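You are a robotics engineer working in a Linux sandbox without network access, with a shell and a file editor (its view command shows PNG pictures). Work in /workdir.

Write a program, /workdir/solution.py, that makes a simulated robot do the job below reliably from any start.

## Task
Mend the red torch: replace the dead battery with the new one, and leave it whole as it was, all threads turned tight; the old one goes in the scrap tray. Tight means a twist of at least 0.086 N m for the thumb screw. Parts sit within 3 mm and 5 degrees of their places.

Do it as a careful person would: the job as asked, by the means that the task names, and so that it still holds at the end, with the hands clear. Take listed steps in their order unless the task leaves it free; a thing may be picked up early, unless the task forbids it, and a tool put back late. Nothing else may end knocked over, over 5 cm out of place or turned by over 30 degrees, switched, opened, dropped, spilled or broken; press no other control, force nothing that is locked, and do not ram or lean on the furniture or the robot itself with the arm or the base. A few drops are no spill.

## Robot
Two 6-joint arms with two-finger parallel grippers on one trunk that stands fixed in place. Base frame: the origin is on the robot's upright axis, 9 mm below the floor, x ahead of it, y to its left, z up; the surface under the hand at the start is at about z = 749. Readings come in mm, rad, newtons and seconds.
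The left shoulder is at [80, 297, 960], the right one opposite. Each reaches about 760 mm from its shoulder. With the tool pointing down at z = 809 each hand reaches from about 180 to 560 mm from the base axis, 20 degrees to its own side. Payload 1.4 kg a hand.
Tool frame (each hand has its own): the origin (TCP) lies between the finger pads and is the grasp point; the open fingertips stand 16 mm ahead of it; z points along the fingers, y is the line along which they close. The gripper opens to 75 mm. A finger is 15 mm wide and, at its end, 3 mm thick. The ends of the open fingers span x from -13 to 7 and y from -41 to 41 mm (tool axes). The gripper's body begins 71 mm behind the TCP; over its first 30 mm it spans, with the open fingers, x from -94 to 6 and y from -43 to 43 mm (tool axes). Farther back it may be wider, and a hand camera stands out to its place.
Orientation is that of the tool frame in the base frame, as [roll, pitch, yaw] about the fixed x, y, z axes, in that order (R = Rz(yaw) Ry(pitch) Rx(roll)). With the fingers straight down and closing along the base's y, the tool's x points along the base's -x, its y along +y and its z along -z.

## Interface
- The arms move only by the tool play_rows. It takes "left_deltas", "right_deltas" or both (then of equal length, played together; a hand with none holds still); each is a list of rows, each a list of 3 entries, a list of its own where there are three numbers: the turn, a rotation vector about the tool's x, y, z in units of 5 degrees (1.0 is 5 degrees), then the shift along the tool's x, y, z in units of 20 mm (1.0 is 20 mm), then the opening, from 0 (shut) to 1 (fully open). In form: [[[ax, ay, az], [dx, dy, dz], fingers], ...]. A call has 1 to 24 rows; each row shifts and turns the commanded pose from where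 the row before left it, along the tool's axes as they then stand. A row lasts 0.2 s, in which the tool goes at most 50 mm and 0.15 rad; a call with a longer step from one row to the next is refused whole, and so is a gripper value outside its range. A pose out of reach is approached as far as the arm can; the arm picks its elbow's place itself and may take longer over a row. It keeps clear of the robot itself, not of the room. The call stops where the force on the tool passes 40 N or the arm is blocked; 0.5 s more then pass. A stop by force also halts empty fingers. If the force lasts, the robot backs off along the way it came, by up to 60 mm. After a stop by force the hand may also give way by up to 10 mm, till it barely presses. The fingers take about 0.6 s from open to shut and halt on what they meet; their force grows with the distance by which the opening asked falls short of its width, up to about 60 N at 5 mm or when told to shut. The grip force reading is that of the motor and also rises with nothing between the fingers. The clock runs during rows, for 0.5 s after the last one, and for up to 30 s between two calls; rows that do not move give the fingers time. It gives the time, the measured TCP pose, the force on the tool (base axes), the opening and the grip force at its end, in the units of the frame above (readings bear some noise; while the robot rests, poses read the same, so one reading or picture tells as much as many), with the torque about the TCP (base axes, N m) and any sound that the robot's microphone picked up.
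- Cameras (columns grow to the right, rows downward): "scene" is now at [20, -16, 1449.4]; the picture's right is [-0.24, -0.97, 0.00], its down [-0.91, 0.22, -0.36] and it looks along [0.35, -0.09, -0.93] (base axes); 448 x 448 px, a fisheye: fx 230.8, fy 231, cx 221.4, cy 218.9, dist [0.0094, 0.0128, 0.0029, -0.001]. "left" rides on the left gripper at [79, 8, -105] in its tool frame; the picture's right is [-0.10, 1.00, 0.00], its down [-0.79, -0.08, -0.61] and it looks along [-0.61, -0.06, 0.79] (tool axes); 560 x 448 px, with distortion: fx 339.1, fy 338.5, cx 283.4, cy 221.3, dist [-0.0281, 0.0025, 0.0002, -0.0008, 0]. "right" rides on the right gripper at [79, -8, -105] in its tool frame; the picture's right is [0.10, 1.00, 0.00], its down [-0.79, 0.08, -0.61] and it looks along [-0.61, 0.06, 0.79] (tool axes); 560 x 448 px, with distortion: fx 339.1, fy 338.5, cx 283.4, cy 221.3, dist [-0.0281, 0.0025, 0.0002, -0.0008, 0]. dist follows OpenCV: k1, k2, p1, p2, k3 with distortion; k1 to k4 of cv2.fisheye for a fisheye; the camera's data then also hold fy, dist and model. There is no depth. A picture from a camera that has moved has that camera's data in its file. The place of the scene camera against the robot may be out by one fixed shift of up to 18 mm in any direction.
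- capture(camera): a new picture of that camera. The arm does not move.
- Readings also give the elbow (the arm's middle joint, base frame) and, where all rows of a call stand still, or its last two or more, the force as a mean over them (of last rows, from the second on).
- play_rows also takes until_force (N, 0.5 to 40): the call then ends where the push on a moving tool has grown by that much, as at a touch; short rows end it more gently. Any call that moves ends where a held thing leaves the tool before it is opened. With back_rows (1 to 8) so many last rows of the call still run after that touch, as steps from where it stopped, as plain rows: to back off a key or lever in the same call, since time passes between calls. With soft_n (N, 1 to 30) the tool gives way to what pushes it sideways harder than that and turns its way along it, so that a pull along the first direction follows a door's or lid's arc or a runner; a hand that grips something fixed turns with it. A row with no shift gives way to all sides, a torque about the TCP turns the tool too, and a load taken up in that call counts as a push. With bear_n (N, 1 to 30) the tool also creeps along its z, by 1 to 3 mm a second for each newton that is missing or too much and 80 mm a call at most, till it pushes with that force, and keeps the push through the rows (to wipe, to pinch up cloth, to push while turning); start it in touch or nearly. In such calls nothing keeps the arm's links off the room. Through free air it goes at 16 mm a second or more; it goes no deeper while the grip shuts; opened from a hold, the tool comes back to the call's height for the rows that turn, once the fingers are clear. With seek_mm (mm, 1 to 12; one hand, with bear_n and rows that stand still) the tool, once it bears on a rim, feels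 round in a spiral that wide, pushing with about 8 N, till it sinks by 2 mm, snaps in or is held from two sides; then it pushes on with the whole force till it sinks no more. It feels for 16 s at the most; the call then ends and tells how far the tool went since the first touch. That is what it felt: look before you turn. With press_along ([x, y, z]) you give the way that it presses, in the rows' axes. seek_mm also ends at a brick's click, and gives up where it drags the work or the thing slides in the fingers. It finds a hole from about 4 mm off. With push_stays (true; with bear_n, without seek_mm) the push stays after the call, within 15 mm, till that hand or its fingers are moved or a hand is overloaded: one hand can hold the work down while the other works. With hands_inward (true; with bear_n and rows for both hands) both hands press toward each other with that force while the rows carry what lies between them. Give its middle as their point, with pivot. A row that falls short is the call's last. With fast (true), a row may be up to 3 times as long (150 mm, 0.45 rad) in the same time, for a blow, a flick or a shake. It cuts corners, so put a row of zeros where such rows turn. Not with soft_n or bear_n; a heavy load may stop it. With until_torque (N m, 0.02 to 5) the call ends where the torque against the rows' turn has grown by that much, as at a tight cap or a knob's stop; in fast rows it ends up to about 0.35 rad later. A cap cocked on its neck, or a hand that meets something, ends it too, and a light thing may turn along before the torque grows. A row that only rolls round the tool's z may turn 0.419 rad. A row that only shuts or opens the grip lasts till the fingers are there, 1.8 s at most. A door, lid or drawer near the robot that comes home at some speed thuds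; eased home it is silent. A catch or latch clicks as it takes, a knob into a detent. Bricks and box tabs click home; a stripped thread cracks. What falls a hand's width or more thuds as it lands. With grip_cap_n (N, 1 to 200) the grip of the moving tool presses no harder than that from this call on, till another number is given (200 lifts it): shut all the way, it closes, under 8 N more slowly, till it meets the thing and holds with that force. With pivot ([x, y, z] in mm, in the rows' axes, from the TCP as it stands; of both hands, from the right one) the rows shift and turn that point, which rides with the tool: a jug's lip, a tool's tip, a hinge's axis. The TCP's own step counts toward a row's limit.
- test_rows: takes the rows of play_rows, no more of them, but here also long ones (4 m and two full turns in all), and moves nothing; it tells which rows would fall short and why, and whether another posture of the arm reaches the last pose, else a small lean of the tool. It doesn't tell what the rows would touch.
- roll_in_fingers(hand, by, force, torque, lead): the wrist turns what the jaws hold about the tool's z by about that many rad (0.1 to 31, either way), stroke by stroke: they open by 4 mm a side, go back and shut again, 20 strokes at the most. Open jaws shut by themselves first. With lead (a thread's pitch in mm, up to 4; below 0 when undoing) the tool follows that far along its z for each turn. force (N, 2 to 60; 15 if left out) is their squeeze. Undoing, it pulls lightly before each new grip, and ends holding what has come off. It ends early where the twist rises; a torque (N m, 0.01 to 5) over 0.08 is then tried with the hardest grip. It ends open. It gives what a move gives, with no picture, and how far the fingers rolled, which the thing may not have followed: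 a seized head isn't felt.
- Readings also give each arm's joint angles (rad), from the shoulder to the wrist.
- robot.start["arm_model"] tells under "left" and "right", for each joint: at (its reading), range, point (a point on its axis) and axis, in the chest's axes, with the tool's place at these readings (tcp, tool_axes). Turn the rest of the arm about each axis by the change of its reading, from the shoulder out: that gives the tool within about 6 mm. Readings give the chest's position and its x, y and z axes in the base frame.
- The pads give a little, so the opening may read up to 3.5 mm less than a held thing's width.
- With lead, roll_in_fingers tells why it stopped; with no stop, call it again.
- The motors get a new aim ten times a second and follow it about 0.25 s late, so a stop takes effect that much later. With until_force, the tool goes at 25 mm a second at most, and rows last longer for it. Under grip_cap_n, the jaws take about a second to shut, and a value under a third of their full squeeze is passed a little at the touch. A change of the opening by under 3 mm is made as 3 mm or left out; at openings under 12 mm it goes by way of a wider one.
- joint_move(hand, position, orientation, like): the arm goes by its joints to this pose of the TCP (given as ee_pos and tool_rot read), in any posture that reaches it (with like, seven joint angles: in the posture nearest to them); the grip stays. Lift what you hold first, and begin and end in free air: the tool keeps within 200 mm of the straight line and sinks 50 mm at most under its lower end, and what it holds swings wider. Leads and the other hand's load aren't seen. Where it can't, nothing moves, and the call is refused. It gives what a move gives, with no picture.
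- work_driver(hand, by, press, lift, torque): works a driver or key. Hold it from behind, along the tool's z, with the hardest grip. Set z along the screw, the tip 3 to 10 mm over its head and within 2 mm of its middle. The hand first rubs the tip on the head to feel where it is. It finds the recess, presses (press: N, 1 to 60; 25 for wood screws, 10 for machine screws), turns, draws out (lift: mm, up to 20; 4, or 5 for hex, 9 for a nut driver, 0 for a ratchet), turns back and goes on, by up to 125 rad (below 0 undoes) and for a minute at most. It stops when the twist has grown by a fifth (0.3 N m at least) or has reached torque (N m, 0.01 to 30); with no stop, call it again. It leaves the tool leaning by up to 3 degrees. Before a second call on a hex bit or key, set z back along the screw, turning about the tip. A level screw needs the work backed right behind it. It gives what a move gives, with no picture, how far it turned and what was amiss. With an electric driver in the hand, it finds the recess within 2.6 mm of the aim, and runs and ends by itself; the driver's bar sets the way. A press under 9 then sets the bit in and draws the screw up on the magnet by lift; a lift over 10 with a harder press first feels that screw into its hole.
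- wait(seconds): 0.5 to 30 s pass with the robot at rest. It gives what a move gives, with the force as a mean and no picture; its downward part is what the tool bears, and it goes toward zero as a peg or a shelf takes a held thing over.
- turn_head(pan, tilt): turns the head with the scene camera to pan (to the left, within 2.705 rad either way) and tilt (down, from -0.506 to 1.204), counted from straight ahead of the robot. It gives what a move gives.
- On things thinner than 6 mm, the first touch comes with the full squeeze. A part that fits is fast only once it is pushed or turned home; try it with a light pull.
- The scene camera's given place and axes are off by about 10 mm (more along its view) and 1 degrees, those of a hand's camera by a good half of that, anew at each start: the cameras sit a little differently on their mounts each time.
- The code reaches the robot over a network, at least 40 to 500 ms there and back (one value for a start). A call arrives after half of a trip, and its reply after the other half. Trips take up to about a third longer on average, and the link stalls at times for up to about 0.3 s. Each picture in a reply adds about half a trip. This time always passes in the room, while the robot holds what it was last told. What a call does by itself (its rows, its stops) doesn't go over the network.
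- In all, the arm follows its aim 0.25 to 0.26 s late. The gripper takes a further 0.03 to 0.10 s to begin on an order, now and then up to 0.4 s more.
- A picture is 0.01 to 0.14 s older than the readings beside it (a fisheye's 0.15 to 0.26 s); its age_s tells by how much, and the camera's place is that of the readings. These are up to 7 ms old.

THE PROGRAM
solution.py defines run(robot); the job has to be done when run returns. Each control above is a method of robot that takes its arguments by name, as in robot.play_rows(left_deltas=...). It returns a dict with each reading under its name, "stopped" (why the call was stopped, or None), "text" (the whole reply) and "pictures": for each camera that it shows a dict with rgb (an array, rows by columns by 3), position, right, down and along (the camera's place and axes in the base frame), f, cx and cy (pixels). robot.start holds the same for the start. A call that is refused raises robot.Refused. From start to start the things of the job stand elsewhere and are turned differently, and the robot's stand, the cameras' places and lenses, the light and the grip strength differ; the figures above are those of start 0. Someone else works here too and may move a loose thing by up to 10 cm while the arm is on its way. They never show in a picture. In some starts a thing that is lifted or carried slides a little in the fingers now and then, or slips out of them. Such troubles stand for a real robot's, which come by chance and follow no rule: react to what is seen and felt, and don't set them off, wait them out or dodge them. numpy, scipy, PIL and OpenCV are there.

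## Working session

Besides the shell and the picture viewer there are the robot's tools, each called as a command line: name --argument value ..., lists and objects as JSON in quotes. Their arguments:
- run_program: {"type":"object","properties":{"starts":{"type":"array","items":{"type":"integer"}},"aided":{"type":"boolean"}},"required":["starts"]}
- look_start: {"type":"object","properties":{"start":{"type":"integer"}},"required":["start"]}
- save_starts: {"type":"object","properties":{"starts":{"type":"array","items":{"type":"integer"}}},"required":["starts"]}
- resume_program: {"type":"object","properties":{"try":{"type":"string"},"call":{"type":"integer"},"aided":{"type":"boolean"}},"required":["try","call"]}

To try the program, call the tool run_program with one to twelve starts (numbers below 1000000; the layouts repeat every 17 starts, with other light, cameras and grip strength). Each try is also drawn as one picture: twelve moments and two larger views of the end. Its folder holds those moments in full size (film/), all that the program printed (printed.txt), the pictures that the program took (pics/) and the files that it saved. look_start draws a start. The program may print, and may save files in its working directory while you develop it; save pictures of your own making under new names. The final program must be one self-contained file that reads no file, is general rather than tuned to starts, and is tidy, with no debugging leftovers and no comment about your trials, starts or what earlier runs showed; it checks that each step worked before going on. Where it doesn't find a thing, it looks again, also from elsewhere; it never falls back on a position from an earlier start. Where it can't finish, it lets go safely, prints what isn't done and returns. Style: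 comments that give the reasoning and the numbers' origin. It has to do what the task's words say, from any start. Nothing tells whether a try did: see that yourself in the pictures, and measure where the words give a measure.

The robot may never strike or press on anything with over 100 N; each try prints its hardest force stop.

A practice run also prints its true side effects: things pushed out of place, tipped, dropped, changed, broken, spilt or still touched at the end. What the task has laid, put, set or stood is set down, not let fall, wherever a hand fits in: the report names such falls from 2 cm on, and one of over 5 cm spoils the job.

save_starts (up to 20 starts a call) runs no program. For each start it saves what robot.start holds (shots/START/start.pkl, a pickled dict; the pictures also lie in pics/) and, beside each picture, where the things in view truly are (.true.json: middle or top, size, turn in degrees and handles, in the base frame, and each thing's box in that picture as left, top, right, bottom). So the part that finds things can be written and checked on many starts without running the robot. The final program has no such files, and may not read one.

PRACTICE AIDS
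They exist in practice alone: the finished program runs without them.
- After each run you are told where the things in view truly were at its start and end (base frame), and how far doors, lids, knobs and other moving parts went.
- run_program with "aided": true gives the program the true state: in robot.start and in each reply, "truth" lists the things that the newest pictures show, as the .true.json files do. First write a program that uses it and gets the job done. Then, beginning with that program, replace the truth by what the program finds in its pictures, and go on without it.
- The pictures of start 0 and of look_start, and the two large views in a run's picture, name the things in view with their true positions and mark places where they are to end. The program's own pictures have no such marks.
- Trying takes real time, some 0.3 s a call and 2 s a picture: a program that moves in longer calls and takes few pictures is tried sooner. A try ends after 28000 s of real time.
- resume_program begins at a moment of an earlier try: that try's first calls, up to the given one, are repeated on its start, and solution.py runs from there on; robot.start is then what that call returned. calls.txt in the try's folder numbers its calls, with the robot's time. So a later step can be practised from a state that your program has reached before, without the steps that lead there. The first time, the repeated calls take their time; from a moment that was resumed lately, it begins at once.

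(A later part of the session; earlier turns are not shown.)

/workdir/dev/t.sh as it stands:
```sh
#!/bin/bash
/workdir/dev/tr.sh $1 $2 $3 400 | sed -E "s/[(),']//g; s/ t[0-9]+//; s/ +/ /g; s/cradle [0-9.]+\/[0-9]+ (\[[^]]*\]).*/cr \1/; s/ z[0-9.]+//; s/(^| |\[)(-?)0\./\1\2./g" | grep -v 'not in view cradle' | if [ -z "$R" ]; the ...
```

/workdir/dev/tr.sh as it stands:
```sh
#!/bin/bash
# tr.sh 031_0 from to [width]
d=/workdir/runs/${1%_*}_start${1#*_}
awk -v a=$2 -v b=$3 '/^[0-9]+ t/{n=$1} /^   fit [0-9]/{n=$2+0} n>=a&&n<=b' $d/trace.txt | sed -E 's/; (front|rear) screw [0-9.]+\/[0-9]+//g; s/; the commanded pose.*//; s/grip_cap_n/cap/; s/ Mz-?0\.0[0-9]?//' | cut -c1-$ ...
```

```bash
cd /workdir && R=1 dev/t.sh 092_653 218 300 170 | grep -av " cr \|fit.* body " | head -70
```

```text
218 L5 tip[-71.8 1.0 50.7] r[.2 -.2 .3] push[.0 -.2 -6.7] o27.0 g0 
219 L2 cap=60 tip[-71.9 .4 50.8] r[.1 -.2 .2] push[.0 -.2 -6.8] o21.0 g57 
220 L5 tip[-71.7 -.7 52.6] r[.2 -.2 -.1] push[.1 .1 .2] o21.0 g57 
221 L7 tip[-79.2 -.8 68.5] r[.6 -2.1 .0] push[.9 -.0 4.8] o21.0 g57 
 > out 4.12 -5.6 1.2 49.0 1.8 3.0 .7
223 L7 tip[-76.6 -1.1 63.1] r[.2 -1.2 .1] push[1.1 -.2 -5.3] o21.0 g57 
224 L1 tip[-78.4 -.1 64.7] r[.4 -1.5 .2] push[.2 -.1 -.8] o21.0 g56 
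225 L2 tip[-77.8 -.8 63.2] r[.3 -1.2 .2] push[-.0 -.1 .2] o35.0 g0 
226 L2 tip[-78.2 .3 108.7] r[.3 -1.3 .2] push[.1 -.1 -.2] o35.0 g0 
Trying to take the batterys keeper off: the keeper sticks.
 > at check_drawn < draw < unseat_keeper < fetch < put_aside
== SNAP 226 trouble 20 s
227 L2 tip[-77.4 .3 108.7] r[.5 -1.1 .2] push[-.1 -.1 -.1] o43.0 g0 
228 L3 tip[-76.1 -.7 157.8] r[.5 -1.3 .1] push[.1 .1 .3] o43.0 g0 
229 Ljoint_move tip[-75.6 -.6 157.9] r[.5 -1.1 .3] push[-.0 .0 .2] o43.0 g0 
230 Rjoint_move tip[259.0 -389.6 223.8] r[25.2 14.9 -.1] push[-.1 -.1 .6] o75.0 g0 
 > slid -5.58
 > plan dead battery left 0 36 0 0 0 20 196 -126 0
 > plan new battery right 0 0 0 0 10 20 -40 -0 0
 > plan keeper left 0 0 0 0 0 41 -140 150 -45
231 L4 tip[-77.4 -.4 94.8] r[.2 .3 .1] push[-.3 -.0 1.0] o32.1 g0 
233 L2 tip[-76.2 .6 68.3] r[-.2 .1 2.7] push[-.1 .0 .1] o32.1 g0 
235 L2 tip[-75.8 .2 64.0] r[-.2 .2 3.4] push[.3 .2 -4.5] o32.1 g0 
236 L1 tip[-75.5 .3 63.9] r[-.6 .2 3.8] push[.3 -.1 -4.4] o32.1 g0 
237 L1 tip[-75.7 .4 63.8] r[-.5 .3 3.7] push[.2 -.1 -4.2] o31.9 g0 
238 L1 tip[-76.0 1.0 63.2] r[-.3 .2 3.6] push[.2 -.0 -4.0] o31.9 g0 
239 L2 tip[-76.1 .4 63.0] r[-.5 .2 3.2] push[.1 .2 -2.5] o26.9 g0 
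240 L5 tip[-75.9 -1.1 61.6] r[-.5 .3 3.2] push[.3 .3 -12.5] o26.7 g0 
241 L2 cap=60 tip[-75.5 -1.9 61.6] r[-.7 .2 3.2] push[.3 .4 -12.6] o21.3 g57 
242 L2 tip[-75.7 -1.7 62.6] r[-1.1 5.3 3.0] push[.7 .5 -13.3] o21.1 g57 
243 L2 tip[-75.8 -.6 62.9] r[-1.2 9.3 3.4] push[1.1 .3 -13.6] o21.0 g57 {heard: pop}
244 L8 tip[-74.8 -.8 64.1] r[-.3 .7 3.3] push[.1 .3 -5.8] o21.0 g57 
245 L7 tip[-76.0 -.6 68.1] r[-.4 .3 3.2] push[-.8 -.1 5.6] o21.0 g57 
 > out -5.49 -5.6 -.3 46.6 -.1 3.8 -.1
247 L7 tip[-75.1 -1.1 63.8] r[-.3 .1 3.3] push[.5 .3 -5.9] o21.0 g57 
248 L1 tip[-74.8 -1.4 64.8] r[-.4 .1 3.2] push[.1 .1 -.6] o21.0 g57 
249 L2 tip[-74.2 -.8 63.5] r[-.5 .6 3.3] push[-.4 -.0 .4] o34.9 g0 
250 L2 tip[-75.0 -.7 97.2] r[-.4 .3 3.0] push[-.5 -.1 5.9] o35.0 g0 
Trying to take the batterys keeper off: the keeper sticks.
 > at check_drawn < draw < unseat_keeper < fetch < put_aside
== SNAP 250 trouble 44 s
251 L2 tip[-73.9 -1.1 98.1] r[-.4 .5 2.9] push[-.4 .1 3.3] o43.0 g0 
252 L3 tip[-73.6 -2.3 139.6] r[-.6 .4 2.6] push[-.5 .1 4.3] o43.0 g0 
253 Ljoint_move tip[-73.8 -2.4 139.7] r[-.6 .3 2.5] push[-.2 .1 2.7] o43.0 g0 
254 Rjoint_move tip[259.0 -389.6 223.8] r[25.2 14.9 -.1] push[-.1 -.1 .6] o75.0 g0 
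 > slid -5.56
 > plan dead battery left 0 36 0 0 0 20 196 -126 0
 > plan new battery right 0 0 0 0 10 20 -40 -0 0
 > plan keeper left 0 0 0 0 0 41 -140 150 -45
255 L3 tip[-78.0 -.7 92.6] r[.0 -.2 -.1] push[-.1 .1 1.9] o32.1 g0 
257 L1 tip[-78.2 .6 64.8] r[-.5 -.3 2.8] push[-.0 -.1 2.1] o32.1 g0 
259 L1 tip[-77.1 .6 66.2] r[-.5 -.3 3.2] push[.1 -.0 1.2] o32.1 g0 
260 L1 tip[-75.9 2.1 63.9] r[-.5 .2 3.3] push[.3 .2 -4.4] o32.1 g0 
261 L1 tip[-75.6 .4 63.5] r[-.7 .1 3.1] push[.3 .3 -4.3] o32.1 g0 
262 L1 tip[-76.0 1.3 63.6] r[-.7 .1 3.3] push[.3 .2 -4.3] o32.1 g0 
263 L1 tip[-75.8 .7 63.3] r[-.7 .1 3.3] push[.3 .2 -4.1] o32.1 g0 
264 L2 tip[-75.4 .0 63.0] r[-.7 .1 3.1] push[.2 .3 -2.6] o27.0 g0 
265 L5 tip[-75.6 -.2 61.2] r[-.6 -.1 3.1] push[.5 .4 -12.5] o26.9 g0 
266 L2 cap=60 tip[-75.3 .2 61.3] r[-.8 .1 3.3] push[.3 .2 -12.4] o21.1 g57 
267 L2 tip[-75.3 .8 62.5] r[-1.6 5.0 3.6] push[.9 .0 -13.2] o21.1 g58 
268 L2 tip[-75.1 .5 63.9] r[-1.8 9.2 3.9] push[1.3 -.0 -14.1] o21.1 g57 
269 L6 tip[-74.4 .2 61.3] r[-.4 -5.4 3.1] push[-.3 .3 -12.2] o21.1 g57 
270 L2 tip[-74.5 1.2 61.8] r[.0 -9.7 3.4] push[-.4 .1 -12.4] o21.1 g57 
271 L2 tip[-73.6 .2 62.5] r[-.2 -13.6 3.3] push[-.7 .2 -12.7] o21.1 g57 
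272 L2 tip[-73.8 .6 63.3] r[.1 -17.4 3.5] push[-1.2 .1 -12.9] o21.1 g58 
273 L2 tip[-73.2 .3 63.6] r[.3 -21.3 3.9] push[-1.6 -.0 -12.9] o21.1 g57 
274 L13 tip[-74.7 1.0 63.6] r[-1.8 13.9 4.0] push[2.1 .0 -14.4] o21.1 g57 
275 L9 tip[-73.9 .2 62.4] r[-.2 .4 3.5] push[.3 .2 -5.0] o21.1 g57 
276 L7 tip[-74.5 .0 68.0] r[-.5 -.1 3.3] push[-.4 -.1 5.3] o21.1 g58 
 > out -5.23 -5.1 .9 46.7 .1 3.7 -.0
```

```bash
cd /workdir && ls src && wc -l src/*.py && cat src/85_opening.py
```

```text
10_geometry.py
15_kinematics.py
20_shapes.py
25_models.py
30_pictures.py
40_belief.py
50_arms.py
55_seeing.py
60_planning.py
70_handling.py
80_screws.py
85_opening.py
87_closing.py
88_recovery.py
90_job.py
   119 src/10_geometry.py
    67 src/15_kinematics.py
   107 src/20_shapes.py
   157 src/25_models.py
   308 src/30_pictures.py
   196 src/40_belief.py
   310 src/50_arms.py
   263 src/55_seeing.py
   189 src/60_planning.py
   274 src/70_handling.py
   171 src/80_screws.py
   145 src/85_opening.py
   143 src/87_closing.py
   102 src/88_recovery.py
    71 src/90_job.py
  2622 total
# ---------------------------------------------------------------------------------------------
# Taking the torch apart
# ---------------------------------------------------------------------------------------------

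def check_drawn(arm, start, height):
    """Checks that the held part is that high over its seat. If the torch has come along, it is set down again."""
    name = arm.held
    if drawn_out(arm) < height:
        arm.press(start, 0 * UP, 4)
        let_go(arm, "body", SEATED)
        arm.belief.put(name, PARTS[name].seat, SEATED, "body")
        raise Trouble(f"the {name} sticks")
    if name != "keeper":  # it is black, and so is the battery under it
        watch(arm)


def draw(arm, height):
    start = arm.intent[0]
    arm.press(raised(start, height), 0 * UP, 4)
    check_drawn(arm, start, 0.6 * height)


def unseat_cover(move, name):
    """Lifting the cover prises the clip off the body's half of the handle; it stays on the cover's."""
    take_hold(move, name)
    move.arm.belief.loosen("clip", spread(1.5, 1.5))
    draw(move.arm, 45)


def unseat_lamp(move, name):
    take_hold(move, name)
    draw(move.arm, 25)


def unseat_keeper(move, name):
    """The keeper's peg holds more than the torch weighs, so it is rocked off like a tooth while
    the fingertips press on the battery."""
    arm, belief = move.arm, move.arm.belief
    T = raised(belief.pose(name) @ move.grasp, -2.5)
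    arm.grip(27)
    arm.press(T, -8 * UP)
    arm.rig.sounds.clear()
    take_hold(move, name, 60)
    pivot = belief.pose("body") @ PARTS[name].seat
    for angle in (5, 9, -6, -10, -14, -18, -22, 14):
        if not arm.rig.heard("pop"):
            arm.press(pivot @ turn("y", -angle) @ inv(pivot) @ T, -8 * UP)
    arm.press(T, 0 * UP)
    draw(arm, 25)


class Helper:
    """A hand that presses the torch into its cradle with shut fingertips while the other hand
    works on a part. It takes one of the spots (in the torch's frame, the best first)."""

    def __init__(self, worker, name, spots, force):
        self.arm = arm = worker.rig.other(worker)
        self.push = -force * UP
        belief, space, points = arm.belief, Space(arm.rig, []), hand_points(arm.hand, 0)
        space.things += [(belief.shape[name], inv(raised(belief.pose(name), h))) for h in (25, 50)]
        other_hand, surface = gripper(worker.hand, round(PARTS[name].width), False), worker.surface((0, 25, 50))

        def merit(T):
            X, q = apply(T, points), arm.joints(T)[0]
            apart = min(other_hand.gap(apply(inv(raised(worker.pose, h)), X)) for h in (-15, 0, 20, 40))
            command = arm.base @ forward(arm.hand, q + arm.give(q) @ self.push)[0]
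            return min(arm.room(T), 10 + arm.room(command) / 3, apart, arm.apart(T, worker.pose, False) / 3,
                       3 * space.gap(X[points[:, 2] < -10]), 15)

        # The hand lies low and on its side, so that it passes under the other one.
        ways = itertools.product((58, 50, 43), (90, 110, 70), apply(belief.pose("body"), spots),
                                 sorted(range(-48, 49, 8), key=abs), (1, -1))
        self.pose = max((shift(*p) @ pointing(bearing(p - arm.shoulder) + swing, lean) @ turn("z", side * roll)
                         @ shift(0, 0, -TIP) for lean, roll, p, swing, side in ways), key=merit)
        dev_say("hold", merit(self.pose), self.pose)  #DEV
        if merit(self.pose) < -4:
            raise Trouble("there is no room to hold the torch down")
        # It waits far enough back to stay clear of the other hand's camera.
        self.away = max((shift(x, 0, up) @ self.pose @ shift(0, 0, -back)
                         for back, x, up in itertools.product((70, 100, 130), (0, -25, 25), (30, 14, 0))),
                        key=lambda T: min(surface.query(apply(T, points))[0].min(), 50 + arm.room(T), 50))

    @contextlib.contextmanager
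    def pressing(self):
        arm, T = self.arm, self.pose
        arm.travel(self.away, 0)
        try:
            see(arm)
            arm.move(raised(T, 14))
            see(arm)
            arm.settle(raised(T, 8), 1.5)
            for share in (1, 0.85, 0.7, 0.55):  # the command lies far below the tool, where the trunk may bar it
                with contextlib.suppress(Trouble):
                    arm.press(T, share * self.push)
                    break
            yield
        finally:
            arm.press(raised(T, 12), 0 * UP, 15)
            arm.move(self.away)


def unseat_battery(move, name):
    """The battery sits tighter than the torch weighs, so the other hand presses on the bulkhead."""
    arm, helper = move.arm, Helper(move.arm, name, [(22, 2, 14)], 15)
    take_hold(move, name)
    with helper.pressing():
        T = arm.pose
        for height in (10, 20, 30, 45, 60, 75, 90):
            arm.press(raised(T, height), 0 * UP, 4)
            if arm.pose[2, 3] > T[2, 3] + 34:
                break
    check_drawn(arm, T, 25)


def put_aside(rig, name, unseat):
    """Moves a part from the torch to the bench, clear of the places where the batteries will change hands."""
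    belief = rig.belief
    if lies_flat(belief.pose(name)):
        return
    rig.bench.kept = []
    for battery, goals, care in (("dead battery", tray_places(belief), 1),
                                 ("new battery", [belief.pose("body") @ BATTERY_SEAT], 8)):
        with contextlib.suppress(Trouble):
            rig.bench.kept += [apply(move.goal, BATTERY.skin) for move in plan(rig, battery, goals, care, [name])]
    move = fetch(rig, name, unseat=unseat)
    set_down(move.arm, move.goal)


def tray_places(belief):
    return [belief.pose("tray") @ shift(0, 0, 4) @ turn("z", yaw) for yaw in (0, 180)]


def in_tray(belief, name):
    X = belief.skin(name, "tray")
    return (np.abs(X).max(0) < (68, 46, 52)).all() and X[:, 2].min() < 8


def scrap(rig, name):
    belief = rig.belief
    for _ in range(3):
        if in_tray(belief, name):
            return
        move = fetch(rig, name, tray_places(belief), unseat=unseat_battery)
        set_down(move.arm, move.goal, "tray")
    raise Trouble(f"the {name} doesn't stay in the tray")
```

```bash
cd /workdir && cat src/88_recovery.py src/90_job.py
```

```text
# ---------------------------------------------------------------------------------------------
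# When something has gone wrong
# ---------------------------------------------------------------------------------------------

def carrier(name):
    return "cover" if name in (*SCREWS, "clip") else "body"


def empty_hand(arm):
    """Leaves a held part where it is if that is its seat, or else sets it down at a safe place."""
    rig, belief, name = arm.rig, arm.belief, arm.held
    if name == "body":
        let_go(arm, "cradle", spread(2, 2))
    elif norm(off_seat(belief, name)[:3]) < 8:
        let_go(arm, carrier(name), spread(1, 1))
    elif name in SCREWS:
        Knob(rig, name).insert("block", BLOCK_TOP)
    else:
        belief.load[arm.hand] = PARTS[name].weight
        arm.press(raised(arm.pose, 15), 0 * UP)
        watch(arm)
        set_down(arm, place_nearby(arm))


def set_right(rig, name):
    """Gets a fallen part to lie flat on the bench, a quarter turn at a time."""
    for _ in range(5):
        if lies_flat(rig.belief.pose(name)) or name == "dead battery" and in_tray(rig.belief, name):
            return
        rig.lost.add(name)  # if no hand can take it as it seems to lie, the next try looks at it anew
        move = fetch(rig, name)
        rig.lost.remove(name)
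        set_down(move.arm, move.goal)
        dev_true(name.split()[0])  #DEV
    raise Trouble(f"the {name} doesn't lie flat")


def reseat_torch(rig, within):
    """Puts the torch back in its cradle if it has slid forward by more than 'within'."""
    belief, arm, part = rig.belief, rig.left, PARTS["body"]
    waist = (part.grip[0], 0, part.grip[1])
    for _ in range(3):
        slid = belief.pose("body")[0, 3]
        dev_say("slid", slid)  #DEV
        if slid < within:
            return
        go(arm, raised(over(arm, waist), 60), FULL_OPENING)
        see(arm)
        arm.settle(raised(over(arm, waist), 40), 2)
        T = over(arm, waist)
        arm.settle(T, 1.5)
        grasp = inv(belief.pose("body")) @ T
        take_hold(Move(arm, grasp, grasp, None, part, FULL_OPENING), "body")
        fitting, lift = Fitting(arm, "cradle", shift(0, 0, SPLIT)), 16 if slid > 20 else 4
        for T in (raised(T, lift), fitting.tool(lift, 3), fitting.tool(2, 3)):
            arm.press(T, 0 * UP)
        arm.press(fitting.tool(2), np.array([-3.0, 0, 0]))
        arm.press(fitting.tool(-4), np.array([-2.0, 0, 0]))
        let_go(arm, "cradle", spread(2, 2))
        see(arm, True)
        jolted(belief)
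    raise Trouble("the torch doesn't go back into its cradle")


def free_hands(rig):
    """Sets down what the hands hold, notes what they have lost, and lifts them off the work."""
    belief = rig.belief
    for arm in rig.arms:
        if arm.held and holding(arm):
            empty_hand(arm)
        elif arm.held:
            rig.lost.add(arm.held)
            belief.attach(arm.held, "cradle", LYING)
            arm.held, belief.load[arm.hand] = None, 0.0
        if "body" in belief.shape and arm.pose[2, 3] < 130:
            arm.grip(max(arm.jaws, min(arm.opening + 8, FULL_OPENING)))
            arm.move(raised(arm.pose, 50))
        arm.relax()


def recover(rig):
    """Gets to a state from which a step can begin anew: the hands empty, the torch in its cradle,
    and each loose part found and the right way up."""
    belief = rig.belief
    free_hands(rig)
    for name in sorted(rig.lost):
        if name == "body":
            see(rig.left, True)
        else:
            find(rig, name, PARTS[name].shape, belief.pose(name), True)
            if norm(off_seat(belief, name)) < 8:  # it has dropped in, and may stick there
                belief.attach(name, carrier(name), spread(1, 1))
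        dev_true(name.split()[0], "body")  #DEV
        rig.lost.remove(name)
    if "body" in belief.shape:
        # A torch that has to be put back first is rid of all that has fallen onto it.
        slid = belief.pose("body")[0, 3] > 8
        for name in PARTS:
            loose = name != "body" and belief.parent.get(name) == "cradle"
            if loose and (slid or as_it_lies(name, belief.pose(name))[2]):
                set_right(rig, name)
        reseat_torch(rig, 8)
# ---------------------------------------------------------------------------------------------
# The job
# ---------------------------------------------------------------------------------------------

def prepare(rig):
    belief = rig.belief
    if "body" not in belief.shape:
        find_torch(rig)
    survey(rig)
    if belief.sigma("block", "cradle")[:2].max() > 1:  # no picture has shown its edges
        find(rig, "block", BLOCK, belief.pose("block"))
    # Both are sought first on the lens's side of the cradle; the block takes up the other side.
    for name, shape, around in (("tray", TRAY, shift(190, -60, 0)), ("new battery", BATTERY, shift(170, 60, 0))):
        if name not in belief.shape:
            find(rig, name, shape, around)


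STEPS = [
    ("find the torch, the tray and the new battery", prepare),
    *((f"take the {name} out", remove_screw, name) for name in SCREWS),
    ("lift the cover off", put_aside, "cover", unseat_cover),
    ("take the side lamp out", put_aside, "lamp", unseat_lamp),
    ("take the battery's keeper off", put_aside, "keeper", unseat_keeper),
    ("put the dead battery in the scrap tray", scrap, "dead battery"),
    ("fit the new battery", fit_battery, "new battery"),
    ("snap the keeper on", fit_keeper, "keeper"),
    ("put the side lamp back", lay_in, "lamp", unseat_lamp, PEG),
    ("put the cover back", lay_in, "cover", unseat_cover, 13),
    ("snap the handle's clip on", fit_clip, "clip"),
    *((f"put the {name} back", fit_screw, name) for name in SCREWS),
    *((f"tighten the {name}", tighten_screw, name) for name in SCREWS),
    ("leave the torch in its cradle as it lay", reseat_torch, 1.5),
]


def withdraw(rig):
    free_hands(rig)
    if "body" in rig.belief.shape:
        for arm in rig.arms:
            rest(arm)


def attempt(rig, what, step, *arguments, remedy=recover):
    """Tries a step up to eight times. A fit that breaks down on a poor picture counts as a failed try."""
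    for tries in range(8):
        try:
            if tries:
                remedy(rig)
            step(rig, *arguments)
            return True
        except (Trouble, ValueError, cv2.error) as trouble:
            print(f"Trying to {what}: {trouble}.")
            dev_trouble(trouble, tries)  #DEV
    return False


def work(rig, steps):
    """Does the steps in their order. Returns those that are left undone."""
    for k, step in enumerate(steps):
        if not attempt(rig, *step):
            return [what for what, *_ in steps[k:]]
        dev_step(step[0])  #DEV
    return []


def run(robot):
    rig = Rig(robot)
    undone = work(rig, STEPS)
    if not attempt(rig, "take the hands away", withdraw, remedy=free_hands):
        undone.append("take the hands away")
    print(f"Not done: {'; '.join(undone)}." if undone else "The torch is mended.")
```

```bash
cd /workdir && cat src/70_handling.py; cat dev/x_stick.py; cat dev/x_all.py
```

```text
# ---------------------------------------------------------------------------------------------
# Taking parts up and setting them down
# ---------------------------------------------------------------------------------------------

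PADS = shift(-1, 0, TIP - 4)  # where the pads bear on a part, in the tool frame


def lies_flat(T):
    """Whether a part at the pose T lies upright on the bench itself."""
    return lean_of(T) < 9 and T[2, 3] < 8


def off_seat(belief, name):
    return to_vector(inv(PARTS[name].seat) @ belief.pose(name, "body"))


def unmoved(arm, name):
    """Looks whether a loose thing still is where it was, unless that is hidden from here. If it
    isn't, it is searched for."""
    rig, belief, shape = arm.rig, arm.belief, arm.belief.shape[name]
    before, picture = belief.pose(name), see(arm)
    view = belief.pose(picture.camera)
    X = apply(inv(view) @ before, shape.skin)
    shown = picture.shows(picture.project(X)) & (cast(belief.scene(view, [name]), unit(X))[0] > norm(X))
    if belief.rides_on(name, ["body"]) or name in PARTS and shown.mean() < 0.45:
        return True
    belief.loosen(name, LYING)
    fallen = not lies_flat(before)
    enough = (0.75 if fallen else 0.55) * 0.7 ** rig.false_alarms.count(name)
    seen = belief.fit(picture, [name], enough) >= enough or spot(rig, picture, name, shape, before, fallen)
    if not seen:
        find(rig, name, shape, before, name in PARTS)
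    stayed = norm(to_vector(inv(before) @ belief.pose(name))) < 8
    if stayed and not seen:  # it shows poorly from here, so less is asked of the next look
        rig.false_alarms.append(name)
    return seen and stayed


def drag(name, arm, T, step):
    """Drags a loose part with the fingertips, which grip its top better than the bench does its foot."""
    belief, push = arm.belief, 3 + 2 * PARTS[name].weight
    dev_say("drag", arm.hand, step[:2, 3], to_vector(T))  #DEV
    go(arm, raised(T, 35), 0)
    if unmoved(arm, name):
        arm.settle(raised(T, 6), 1)
        arm.press(T, -push * UP)
        arm.press(step @ T, push * (0.3 * unit(step[:3, 3]) - UP))
        arm.press(raised(step @ T, 10), 0 * UP, 12)
        belief.put(name, step @ belief.pose(name), 4 * LYING, "cradle")
        arm.move(raised(step @ T, 50))
        unmoved(arm, name)
        dev_true(name.split()[0])  #DEV


def plan_or_drag(rig, name, goals, care):
    """Plans a part's way. One that has got under the torch's handle or head, or to where the jaws
    don't get round it, is first dragged clear."""
    belief = rig.belief

    def plan_after(step):
        X = apply(inv(belief.pose("body")) @ step, belief.skin(name, "cradle"))
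        with contextlib.suppress(Trouble):
            if min(BODY.gap(X + height * UP) for height in range(0, 41, 5)) > 4:
                return plan(rig, name, goals, care, moved=step)
        return []

    for _ in range(4):
        moves = plan_after(shift()) if lies_flat(belief.pose(name)) else plan(rig, name, goals, care)
        if moves:
            return moves
        ways = list(itertools.islice(drags(rig, name), 12))
        if not ways:
            break
        drag(name, *next((way for way in ways if plan_after(way[2])), ways[0]))
    raise Trouble(f"no hand can take the {name} from where it lies to where it has to go")


def reach_for(rig, name, goals=None, care=1):
    """Plans a part's way and brings the open jaws round it. Returns the moves."""
    belief = rig.belief
    for _ in range(6):
        moves = plan_or_drag(rig, name, goals, care)
        arm, reach, _, _, part, jaws = moves[0]
        above = part.shape.points[:, 2].max() - part.grip[1] + 6
        go(arm, raised(belief.pose(name) @ reach, above + 28), jaws)
        if unmoved(arm, name):
            arm.move(raised(belief.pose(name) @ reach, above))
            if unmoved(arm, name):
                arm.settle(raised(belief.pose(name) @ reach, above), 2)
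                arm.settle(belief.pose(name) @ reach, 1)
                return moves
    raise Trouble(f"the {name} doesn't stay where it is seen")


def holding(arm):
    """Whether the opening suits the held part's width, within the 3 mm that the pads give."""
    return abs(arm.opening - arm.held_width) < 3


def take_hold(move, name, squeeze=None):
    """Shuts the jaws, which centre the part between them and turn it square."""
    arm, belief, part = move.arm, move.arm.belief, move.part
    arm.grip(0, squeeze or part.squeeze)
    for _ in range(2):
        if 0.4 < arm.opening - part.width < 10:  # friction holds it askew
            arm.grip(min(arm.opening + 6, FULL_OPENING))
            arm.grip(0)
    if abs(arm.opening - part.width) > 3:
        arm.grip(move.jaws)
        if belief.parent[name] == "cradle":
            arm.rig.lost.add(name)
        raise Trouble(f"the jaws didn't get hold of the {name}")
    kept = from_vector(to_vector(belief.pose(name, arm.hand) @ move.reach) * [1, 0, 1, 0, 1, 0])
    belief.put(name, kept @ inv(move.grasp), SEATED, arm.hand)
    belief.loosen(name, spread([1, 0.15, 0.8], [0.25, 0.6, 0.3]), move.grasp @ PADS)
    arm.held, arm.held_width, belief.load[arm.hand] = name, part.width, part.weight
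    arm.rig.false_alarms.clear()


def watch(arm):
    """Looks at the torch and at how the held part sits in the fingers, where it may have slid."""
    belief, name = arm.belief, arm.held
    if not holding(arm):
        raise Trouble(f"the {name} has slipped out")
    # Right over the body, the cover hides all of it but a glossy sliver, which would mislead a fit.
    hidden = name == "cover" and norm(belief.pose(name, "body")[:2, 3]) < 20
    picture = arm.look() if hidden else see(arm)
    pads, slide = inv(belief.value[name]) @ PADS, spread([1, 0, 1], [0, 1.5, 0])
    belief.loosen(name, 0.4 * slide, pads)
    enough = 0.7 if PARTS[name].weight > 1 else 0.4  # a heavy part swings far once it slides
    share = belief.fit(picture, [name], enough)
    if share < enough:
        guesses = [PADS @ turn("y", angle) @ inv(pads) for angle in range(-30, 31, 10)]
        if not belief.refit(picture, name, guesses, spread([3, 0.5, 3], [2, 4.5, 2]), pads, max(share + 0.12, 0.55)):
            belief.fit(picture, [name])


def open_jaws(arm, onto, sigma):
    """Opens the jaws with no strain left in the arm, so that the hand doesn't jump."""
    belief, name = arm.belief, arm.held
    belief.load[arm.hand] = 0.0
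    arm.press(arm.pose, 0 * UP, 12)
    belief.attach(name, onto, sigma)
    arm.held = None
    arm.grip(min(arm.opening + RELEASE, FULL_OPENING))


def let_go(arm, onto, sigma):
    open_jaws(arm, onto, sigma)
    if abs(arm.pose[2, 1]) > 0.3:  # the part leans on the lower finger, which eases it down
        arm.move(arm.pose @ shift(0, 0, -20), 3)
    arm.move(raised(arm.pose, 45))


def hand_gap(arm, place):
    """The room that the hand has with the held part at a place, the way the part now sits in the fingers."""
    T = place @ inv(arm.belief.value[arm.held])
    return Space(arm.rig, [arm.hand]).gap(apply(T, hand_points(arm.hand, round(arm.opening))))


def place_nearby(arm):
    """A free place on the bench where the hand can leave what it holds."""
    belief, name = arm.belief, arm.held
    places, cost = free_places(arm.rig, name, [])
    places = places @ as_it_lies(name, belief.pose(name))[1]
    tools = places @ inv(belief.value[name])
    cost += norm((tools - arm.pose)[:, :3, 3]) / 100 + 10 * ramp(arm.room(tools), 8, -20)
    cost += [10 * ramp(hand_gap(arm, place), 12, -4) for place in places]
    return places[cost.argmin()]


def lower(arm, goal, onto=None):
    """Carries the held part to a place on the bench, or in a thing, which may get moved meanwhile."""
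    belief, name = arm.belief, arm.held
    place = inv(belief.pose(onto or "cradle")) @ goal
    for _ in range(4):
        if not onto and hand_gap(arm, place) < 0:  # the part has slid since the place was chosen
            place = place_nearby(arm)
        go(arm, raised(belief.pose(onto or "cradle") @ place, 36 if onto else 20) @ inv(belief.value[name]))
        watch(arm)
        if unmoved(arm, onto) if onto else hand_gap(arm, place) >= 0:
            break
    T = belief.pose(onto or "cradle") @ place @ inv(belief.value[name])
    if arm.room(T) < -25:
        raise Trouble(f"the place for the {name} is out of reach")
    arm.move(raised(T, 8), 15)
    belief.load[arm.hand] = 0.0
    arm.press(raised(T, -2), -1.0 * UP)
    if apply(arm.pose - T, arm.point)[2] > 7:
        arm.rig.bench.rule_out(belief.pose(name))
        raise Trouble(f"something is in the way under the {name}")


def set_down(arm, goal, onto=None):
    name = arm.held
    lower(arm, goal, onto)
    let_go(arm, "cradle", LYING + spread(1, [1, 3, 1]))
    unmoved(arm, name)


def fetch(rig, name, goals=None, care=1, unseat=take_hold):
    """Takes a part up, by way of other places if need be, so that it can go to one of the goals.
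    Returns that last move. 'unseat' takes it out of the torch."""
    for _ in range(6):
        move, *more = reach_for(rig, name, goals, care)
        (unseat if rig.belief.parent[name] == "body" else take_hold)(move, name)
        if not more:
            return move
        set_down(move.arm, move.goal)
    raise Trouble(f"the {name} doesn't get to where it has to go")


class Fitting:
    """The held part on its way into a seat, which is given in the frame of another thing."""

    def __init__(self, arm, frame, seat):
        self.arm, self.belief, self.name, self.frame, self.seat = arm, arm.belief, arm.held, frame, seat

    def tool(self, height, x=0.0, y=0.0):
        """The tool's pose with the part that far from its seat."""
        return self.belief.pose(self.frame) @ shift(x, y, height) @ self.seat @ inv(self.belief.value[self.name])

    @property
    def offset(self):
        return (self.belief.pose(self.name, self.frame) - self.seat)[:3, 3]

    @property
    def height(self):
        return self.offset[2]

    def sink(self, height, within, twist=0):
        """Lowers the part to a height. The arm lands within about a millimetre; if the part
        catches on the way, it is rubbed lightly across the spot till it drops in."""
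        self.arm.press(self.tool(height), 0 * UP, 3)
        caught = self.height
        dev_say("down", caught)  #DEV
        if caught > height + within:
            star = [r * turn("z", a + twist)[:2, 0] for a in (0, 60, 120) for r in (1, 2, 1, 0, -1, -2, -1, 0)]
            self.arm.drive([(self.tool(caught, *2.5 * p), -1.1 * UP, None) for p in star])
            self.arm.press(self.tool(height), 0 * UP)
            dev_say("rubbed", self.height)  #DEV
        return self.height < height + within

    def enter(self, rim):
        """Brings the part over its seat and down past the height 'rim', where it can catch."""
        arm = self.arm
        go(arm, self.tool(rim + 22))
        watch(arm)
        for attempt in range(5):
            arm.settle(self.tool(rim + 5), 0.8)
            watch(arm)
            arm.settle(self.tool(rim + 3), 0.6)
            dev_say("hover", inv(self.seat) @ self.belief.pose(self.name, self.frame))  #DEV
            if self.height > rim + 9:
                raise Trouble(f"something is in the way of the {self.name}")
            if norm(self.offset[:2]) > 6:  # farther than the rubbing reaches
                continue
            # The first step is short, so that a part that catches isn't turned in the fingers.
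            if all(self.sink(max(rim - depth, 1.5), 3.2, 25 * attempt) for depth in (5, 9)):
                return
            jolted(self.belief)
        raise Trouble(f"the {self.name} doesn't go in")


def drawn_out(arm):
    """How far the held part is over its seat. A part that sticks brings the torch up with it,
    which then hangs on the hand with about 4 N."""
    belief, part = arm.belief, PARTS[arm.held]
    belief.loosen("body", spread([2, 1, 4], [3, 3, 0.5]))
    see(arm)
    height = Fitting(arm, "body", part.seat).height
    dev_say("out", height, belief.pose("body"))  #DEV
    jolted(belief)
    return height if arm.push[2] < 2.8 + part.weight else 0
def main(rig,b,L,R):
    attempt(rig,'recover',recover,remedy=free_hands)
    old=Rig.heard;N=[0]
    def heard(self,s):
        N[0]+=1
        return N[0]<=8 or old(self,s)
    Rig.heard=heard
    work(rig,STEPS[DEV.step:DEV.step+1]);L.look();dev_true('battery','keeper','body')
def main(rig,b,L,R):
    if DEV.n: attempt(rig,'recover',recover,remedy=free_hands)
    work(rig,STEPS[DEV.step:]);L.look();dev_true('screw','clip','cover','body');withdraw(rig)
```

```bash
cd /workdir && cat src/55_seeing.py
```

```text
# ---------------------------------------------------------------------------------------------
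# Finding the things and keeping track of them
# ---------------------------------------------------------------------------------------------

LYING = spread([1, 1, 0.3], [0.3, 0.3, 1])  # how well a thing just set down on the bench is known
SEATED = spread(0.05, 0.05)


class Bench:
    """Which points round the cradle have been seen to be bare bench, and where leaflets stand on it."""

    def __init__(self):
        self.grid = np.stack(np.meshgrid(np.arange(-440, 301, 10.0), np.arange(-300, 401, 10.0), [0.0]), -1)[:, :, 0]
        self.votes = np.zeros(self.grid.shape[:2])
        self.leaflets = []
        self.kept = []  # outlines that are kept free for setting the batteries down on their way

    def note(self, belief, picture):
        view = belief.pose(picture.camera)
        X = apply(inv(view), self.grid)
        pixels = picture.project(X)
        seen = picture.shows(pixels) & (X[..., 2] > 20)
        seen[seen] = np.isinf(cast(belief.scene(view), unit(X[seen]))[0])
        # Most of what lies near the cradle is bench. Shadows change its brightness but not its hue.
        near = seen & (norm(self.grid) < 220)
        if near.sum() > 100:
            colour = np.log(picture.sample(pixels) + 5)
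            colour -= np.median(colour[near], axis=0)
            alike = (np.ptp(colour, axis=-1) < 0.14) & (np.abs(colour.mean(-1)) < 0.7)
            self.votes += seen * np.where(alike, 1, -1)

    def cells(self, points):
        cell = np.clip(np.rint((points - self.grid[0, 0])[..., :2] / 10) + 1, 0, np.array(self.votes.shape[::-1]) + 1)
        return cell[..., 1].astype(int), cell[..., 0].astype(int)

    def rule_out(self, T):
        """Keeps a place from being chosen again."""
        self.votes[norm((self.grid - T[:3, 3])[..., :2]) < 25] = 0

    def find_leaflets(self):
        """A leaflet shows as a long straight edge behind the torch, with bare bench before it and
        beside its corners. The bench has room for two."""
        poses = np.array([shift(x, y) @ turn("z", yaw) for x in range(-620, 261, 10) for y in range(90, 330, 6)
                          for yaw in range(-24, 25, 3)])
        marks = np.array(list(itertools.product(range(-245, 246, 10), range(-25, 46, 10), [0])))
        signs = np.where((np.abs(marks[:, 0]) < 210) & (marks[:, 1] > 0), -1, 1)
        votes = np.pad(np.clip(self.votes, -2, 2) / 2, 1)
        scores = np.concatenate([votes[self.cells(apply(some, marks))] @ signs for some in np.array_split(poses, 50)])
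        self.leaflets = []
        while scores.max() > 60 and len(self.leaflets) < 2:  # a corner alone scores about 80, a whole edge 300
            self.leaflets.append(poses[scores.argmax()])
            scores[np.abs(poses - self.leaflets[-1])[:, 0, 3] < 420] = 0

    def from_leaflets(self, points):
        """A lower bound on each point's distance from the nearest leaflet."""
        gaps = np.full(points.shape[:-1], np.inf)
        for T in self.leaflets:
            gaps = np.minimum(gaps, (apply(inv(T), points) @ LEAFLET.planes[:, :3].T + LEAFLET.planes[:, 3]).max(-1))
        return gaps

    def clearance(self, points, taken):
        """The distance from each point to the nearest that is taken or isn't known to be bare."""
        bare = np.pad(np.uint8(self.votes > 0), 1)
        bare[self.cells(taken)] = 0
        return 10 * cv2.distanceTransform(bare, cv2.DIST_L2, 5)[self.cells(points)]

    def cluttered(self, points):
        """Whether each point has been seen to be over something that has no model, or off the bench."""
        return np.pad(self.votes, 1)[self.cells(points)] < -1


def add(belief, name, shape, T, sigma, parent="cradle"):
    belief.put(name, T, sigma, parent)
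    belief.shape[name] = shape


def see(arm, knocked=False):
    """Takes a picture and fits the torch and what is fixed to the bench to it."""
    belief, picture = arm.belief, arm.look()
    if knocked:
        guesses = [belief.pose("body")] + [shift(x, 0, SPLIT) for x in range(0, 90, 14)]
        belief.refit(picture, "body", guesses, spread([5, 2, 1], [2, 1, 2]))
    names = ["cradle", "block", "body"]
    names += [name for name in ("cover", "clip", *SCREWS) if belief.rides_on(name, ["body"])]
    if belief.fit(picture, names) < 0.45:
        # In a posture unlike those seen so far the arm may be further off than the filter expects.
        before = belief.cov.copy()
        belief.loosen(arm.hand, spread(6, 1))
        if belief.fit(picture, names, 0.55) < 0.55:
            belief.cov = before
    return picture


def jolted(belief):
    """The torch lies loose in its cradle: a touch can slide it along, or roll it a little."""
    x, doubt = belief.pose("body")[0, 3], spread([2, 1, 0.1], [0.8, 0.1, 0.6])
    if x < 20:  # its tail is between the cradle's cheeks
        belief.put("body", shift(x, 0, SPLIT), doubt, "cradle")
    else:
        belief.loosen("body", doubt)


def rest_pose(arm):
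    """The arm drawn in and swung away from the other one, as far as the wall allows."""
    yaws = yaw_of(arm.base) + SIDE[arm.hand] * np.arange(25, -31, -5)
    poses = np.array([shift(*arm.shoulder[:2], 240) @ turn("z", yaw) @ shift(275) @ pointing(0, 15) for yaw in yaws])
    return poses[np.minimum(arm.room(poses), 8).argmax()]


def rest(arm):
    if norm((arm.pose - rest_pose(arm))[:3, 3]) > 40:
        arm.travel(rest_pose(arm), None if arm.held else FULL_OPENING)


def go(arm, T, jaws=None):
    """Travels with the other arm out of the way."""
    rest(arm.rig.other(arm))
    arm.travel(T, jaws)


def add_torch(belief):
    add(belief, "body", BODY, shift(0, 0, SPLIT), spread([1, 1, 0.1], [0.5, 0.1, 0.5]))
    for name in ("cover", "lamp", "keeper", "dead battery"):
        add(belief, name, PARTS[name].shape, PARTS[name].seat, SEATED, "body")
    add(belief, "clip", CLIP, CLIP_SEAT, spread(0.3, 0.3), "cover")
    for name, T in SCREWS.items():
        add(belief, name, SCREW, T, spread(0.2, 0.1), "cover")
    # The block for the screws belongs to the same fixture as the cradle. The pictures have to bear this out.
    add(belief, "block", BLOCK, shift(-209.5, 95, 0), spread([2, 2, 0.2], [0.1, 0.1, 1]))


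def find_torch(rig):
    """Finds the torch in the hand cameras, turning the hands to either side if need be."""
    belief = rig.belief
    pictures = [arm.look() for arm in rig.arms]
    for arm, picture in zip(rig.arms, pictures):
        # The fingers in a picture tell how the camera sits on its mount.
        belief.fit(picture, [arm.hand], shapes=[gripper(arm.hand, arm.opening, True)])

    def views():
        yield from pictures[::-1]
        for swing, arm in itertools.product((35, -70, 35), rig.arms):
            arm.move(arm.pose @ turn("z", swing))
            yield arm.look()

    for picture in views():
        view = belief.pose(picture.camera)
        plane = inv(view) @ shift(0, 0, 740)  # the bench is within about 10 mm of that height
        score, seen = ranked(detect(picture, plane, WHOLE_TORCH, ((200, 750), (-450, 500)), belief.scene(view),
                                    spread([6, 6, 10], [2, 2, 3]), 3))[0]
        if score > 0.68:  # by chance, up to half of a model's edges find some edge in a picture
            T = view @ seen
            add(belief, "cradle", CRADLE, shift(*T[:3, 3]) @ turn("z", yaw_of(T)), spread(40, [0.05, 0.05, 10]), None)
            if belief.fit(picture, ["cradle"], shapes=[WHOLE_TORCH], near=[seen]) > 0.6:
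                return add_torch(belief)
            del belief.shape["cradle"]
            belief.put("cradle", np.eye(4), spread(0, 0))
    raise Trouble("the torch is nowhere in sight")


def survey(rig):
    """Looks at the torch from several sides with each hand, which calibrates the arms."""
    belief = rig.belief
    for arm in rig.arms:
        rig.bench.note(belief, see(arm))
    for arm in rig.arms[::-1]:
        for point, distance, swing in (((-60, -90, 0), 360, -40), ((-90, -60, 0), 340, 35), ((-20, 0, 50), 210, 0)):
            go(arm, arm.view(np.array(point), distance, swing=swing))
            rig.bench.note(belief, see(arm))
        if belief.sigma("body", arm.hand)[:3].max() > 1.5:
            raise Trouble(f"the {arm.hand} camera can't make out the torch")
        rig.bench.find_leaflets()


def standing(shape, T):
    """The turn T, shifted so that the shape is centred on the origin and touches z = 0."""
    X = np.vstack([solid.points for solid in placed(shape, T) if solid.outline])
    return shift(*-(X.min(0) + np.ptp(X, axis=0) * [0.5, 0.5, 0])) @ T


def label_side(picture, seen):
    """The new battery has the same outline upside down. Returns the turn, none or a half, that
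    puts its red terminal where the picture has it, or None if its faces are seen edge on."""
    def evidence(twin):
        T = seen @ twin
        terminal = apply(T, TERMINAL)
        facing = ramp(-unit(terminal) @ T[:3, 2], 0.1, 0.4)
        column, row = np.clip(picture.project(terminal), 4, picture.size - 5).round().astype(int)
        return facing * (min(picture.fits[RED, row - 2:row + 3, column - 2:column + 3].max(), 0.6) - 0.3)

    worse, better = sorted((np.eye(4), shift(0, 0, 28.5) @ turn("x", 180)), key=evidence)
    return better if evidence(better) - evidence(worse) > 0.15 else None


def spot(rig, picture, name, shape, around, fallen=False):
    """Searches a picture for a thing near the pose 'around'. One that has fallen may lie on any
    face or lean, on the bench, in the torch or on top of it."""
    belief = rig.belief
    view = belief.pose(picture.camera)
    others = belief.scene(view, [other for other in belief.shape if belief.rides_on(other, [name])])
    region, core = around[:2, 3:] + (160 if fallen else 250) * BOTH, [shape.solids[0].points.mean(0)]

    def plausible(score, T):
        """A thing rests on something, nothing sinks into the bench, the fixture or a battery, and what
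        lay flat seldom tips. Of two ways round that look alike, the one that it had is likelier."""
        gap = min(shape.gap(apply(inv(T) @ P, other.skin)) for other, P in others)
        height = apply(view @ T, shape.points)[:, 2].min()
        score *= ramp(min(gap, height), 60, 6) * ramp(min(gap if "battery" in name else 0, height), -35, -5)
        score *= ramp(min(other.gap(apply(inv(P) @ T, core)) for other, P in others if other in (CRADLE, BLOCK)), 0, 4)
        score *= 0.87 if lies_flat(around) and not lies_flat(view @ T) else 1
        return score + 0.03 * (inv(around) @ view @ T)[0, 0], T

    def search(postures, heights, doubt, count):
        return ranked(plausible(score, T @ P) for P in postures for height in heights
                      for score, T in detect(picture, inv(view) @ shift(0, 0, height), Shape(placed(shape, P)),
                                             region, others, doubt, count))

    faces = [np.eye(4)] + [standing(shape, turn(*how)) for how in (("x", 90), ("y", 90), ("y", -90)) if fallen]
    score, seen = search(faces, [0], spread([4, 4, 2], [1, 1, 5]), 6)[0]
    dev_spot(name, [(score, view @ seen)])  #DEV
    face = max(faces, key=lambda P: P[2, :3] @ (view @ seen)[2, :3])
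    foot = view @ seen @ inv(face)
    T, doubt = shift(*foot[:2, 3]) @ turn("z", yaw_of(foot)) @ face, LYING * [8, 8, 1, 1, 1, 4]
    if fallen and score < 0.85:
        leans = [(0, roll) for roll in range(-60, 91, 30)] + list(itertools.product((-20, 20), (0, 90)))
        postures = [standing(shape, turn("y", pitch) @ turn("x", roll)) for pitch, roll in leans]
        matches = search(postures, (0, 22, 44), spread([4, 4, 8], 7), 3)  # the bench, the bay's floor, the rim
        # A box at the wrong roll has much the same outline, so the best are tried at other rolls too.
        middle, seat = shift(*shape.skin.mean(0)), belief.pose("body", picture.camera) @ PARTS[name].seat
        guesses = [T @ middle @ turn("x", roll) @ inv(middle) for _, T in matches[:6] for roll in range(-60, 91, 30)]
        guesses += [seat @ shift(x, 0, z) for x in (-8, 0, 8) for z in (0, 6, 14)]
        best = ranked(plausible(*try_pose(picture, shape, T, spread(5, 6), others)) for T in guesses)[0]
        dev_spot(name, [(best[0], view @ best[1])])  #DEV
        if best[0] > max(score + 0.05, 0.8):
            (score, seen), T, doubt = best, view @ best[1], spread(8, 5)
    twin = label_side(picture, seen) if shape is BATTERY and fallen else np.eye(4)
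    if shape is KEEPER and T[:3, 0] @ around[:3, 0] < 0:  # its two ends look the same
        twin = turn("z", 180)
    # The more poses are tried, the better a wrong one fits. A corner alone fits either way round,
    # and many a dark gap looks somewhat like the keeper.
    cut_off = not picture.shows(picture.project(apply(seen, shape.points))).all()
    if score < (0.78 if cut_off or shape is KEEPER else 0.68 if fallen else 0.6) or twin is None:
        return False
    add(belief, name, shape, T @ twin, SEATED)
    belief.loosen(name, doubt, inv(face @ twin))
    explained = norm(rig.bench.grid - T[:3, 3]) < norm(shape.points).max() + 25
    rig.bench.votes[explained] = np.maximum(rig.bench.votes[explained], 0)
    return belief.fit(picture, [name], near=[seen @ twin]) > 0.5


def find(rig, name, shape, around, fallen=False):
    """Looks for a thing with both hands, first at 'around' from several sides, then all over the bench."""
    here = around[:3, 3] * [1, 1, 0]
    elsewhere = [np.array([x, y, 0.0]) for x in (-220, 0, 200) for y in (-130, 110)]
    elsewhere.sort(key=lambda point: norm(point - here))
    for point, swing in [(here, swing) for swing in (0, 35, -35)] + [(point, 0) for point in elsewhere]:
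        for arm in sorted(rig.arms, key=lambda a: norm(a.shoulder - point)):
            T = arm.view(point, 280 if fallen else 320, swing=swing)
            if not arm.held and arm.room(T) > 0:
                go(arm, T, FULL_OPENING)
                if spot(rig, see(arm, fallen), name, shape, shift(*(point - here)) @ around, fallen):
                    return
    raise Trouble(f"the {name} is nowhere in sight")
```

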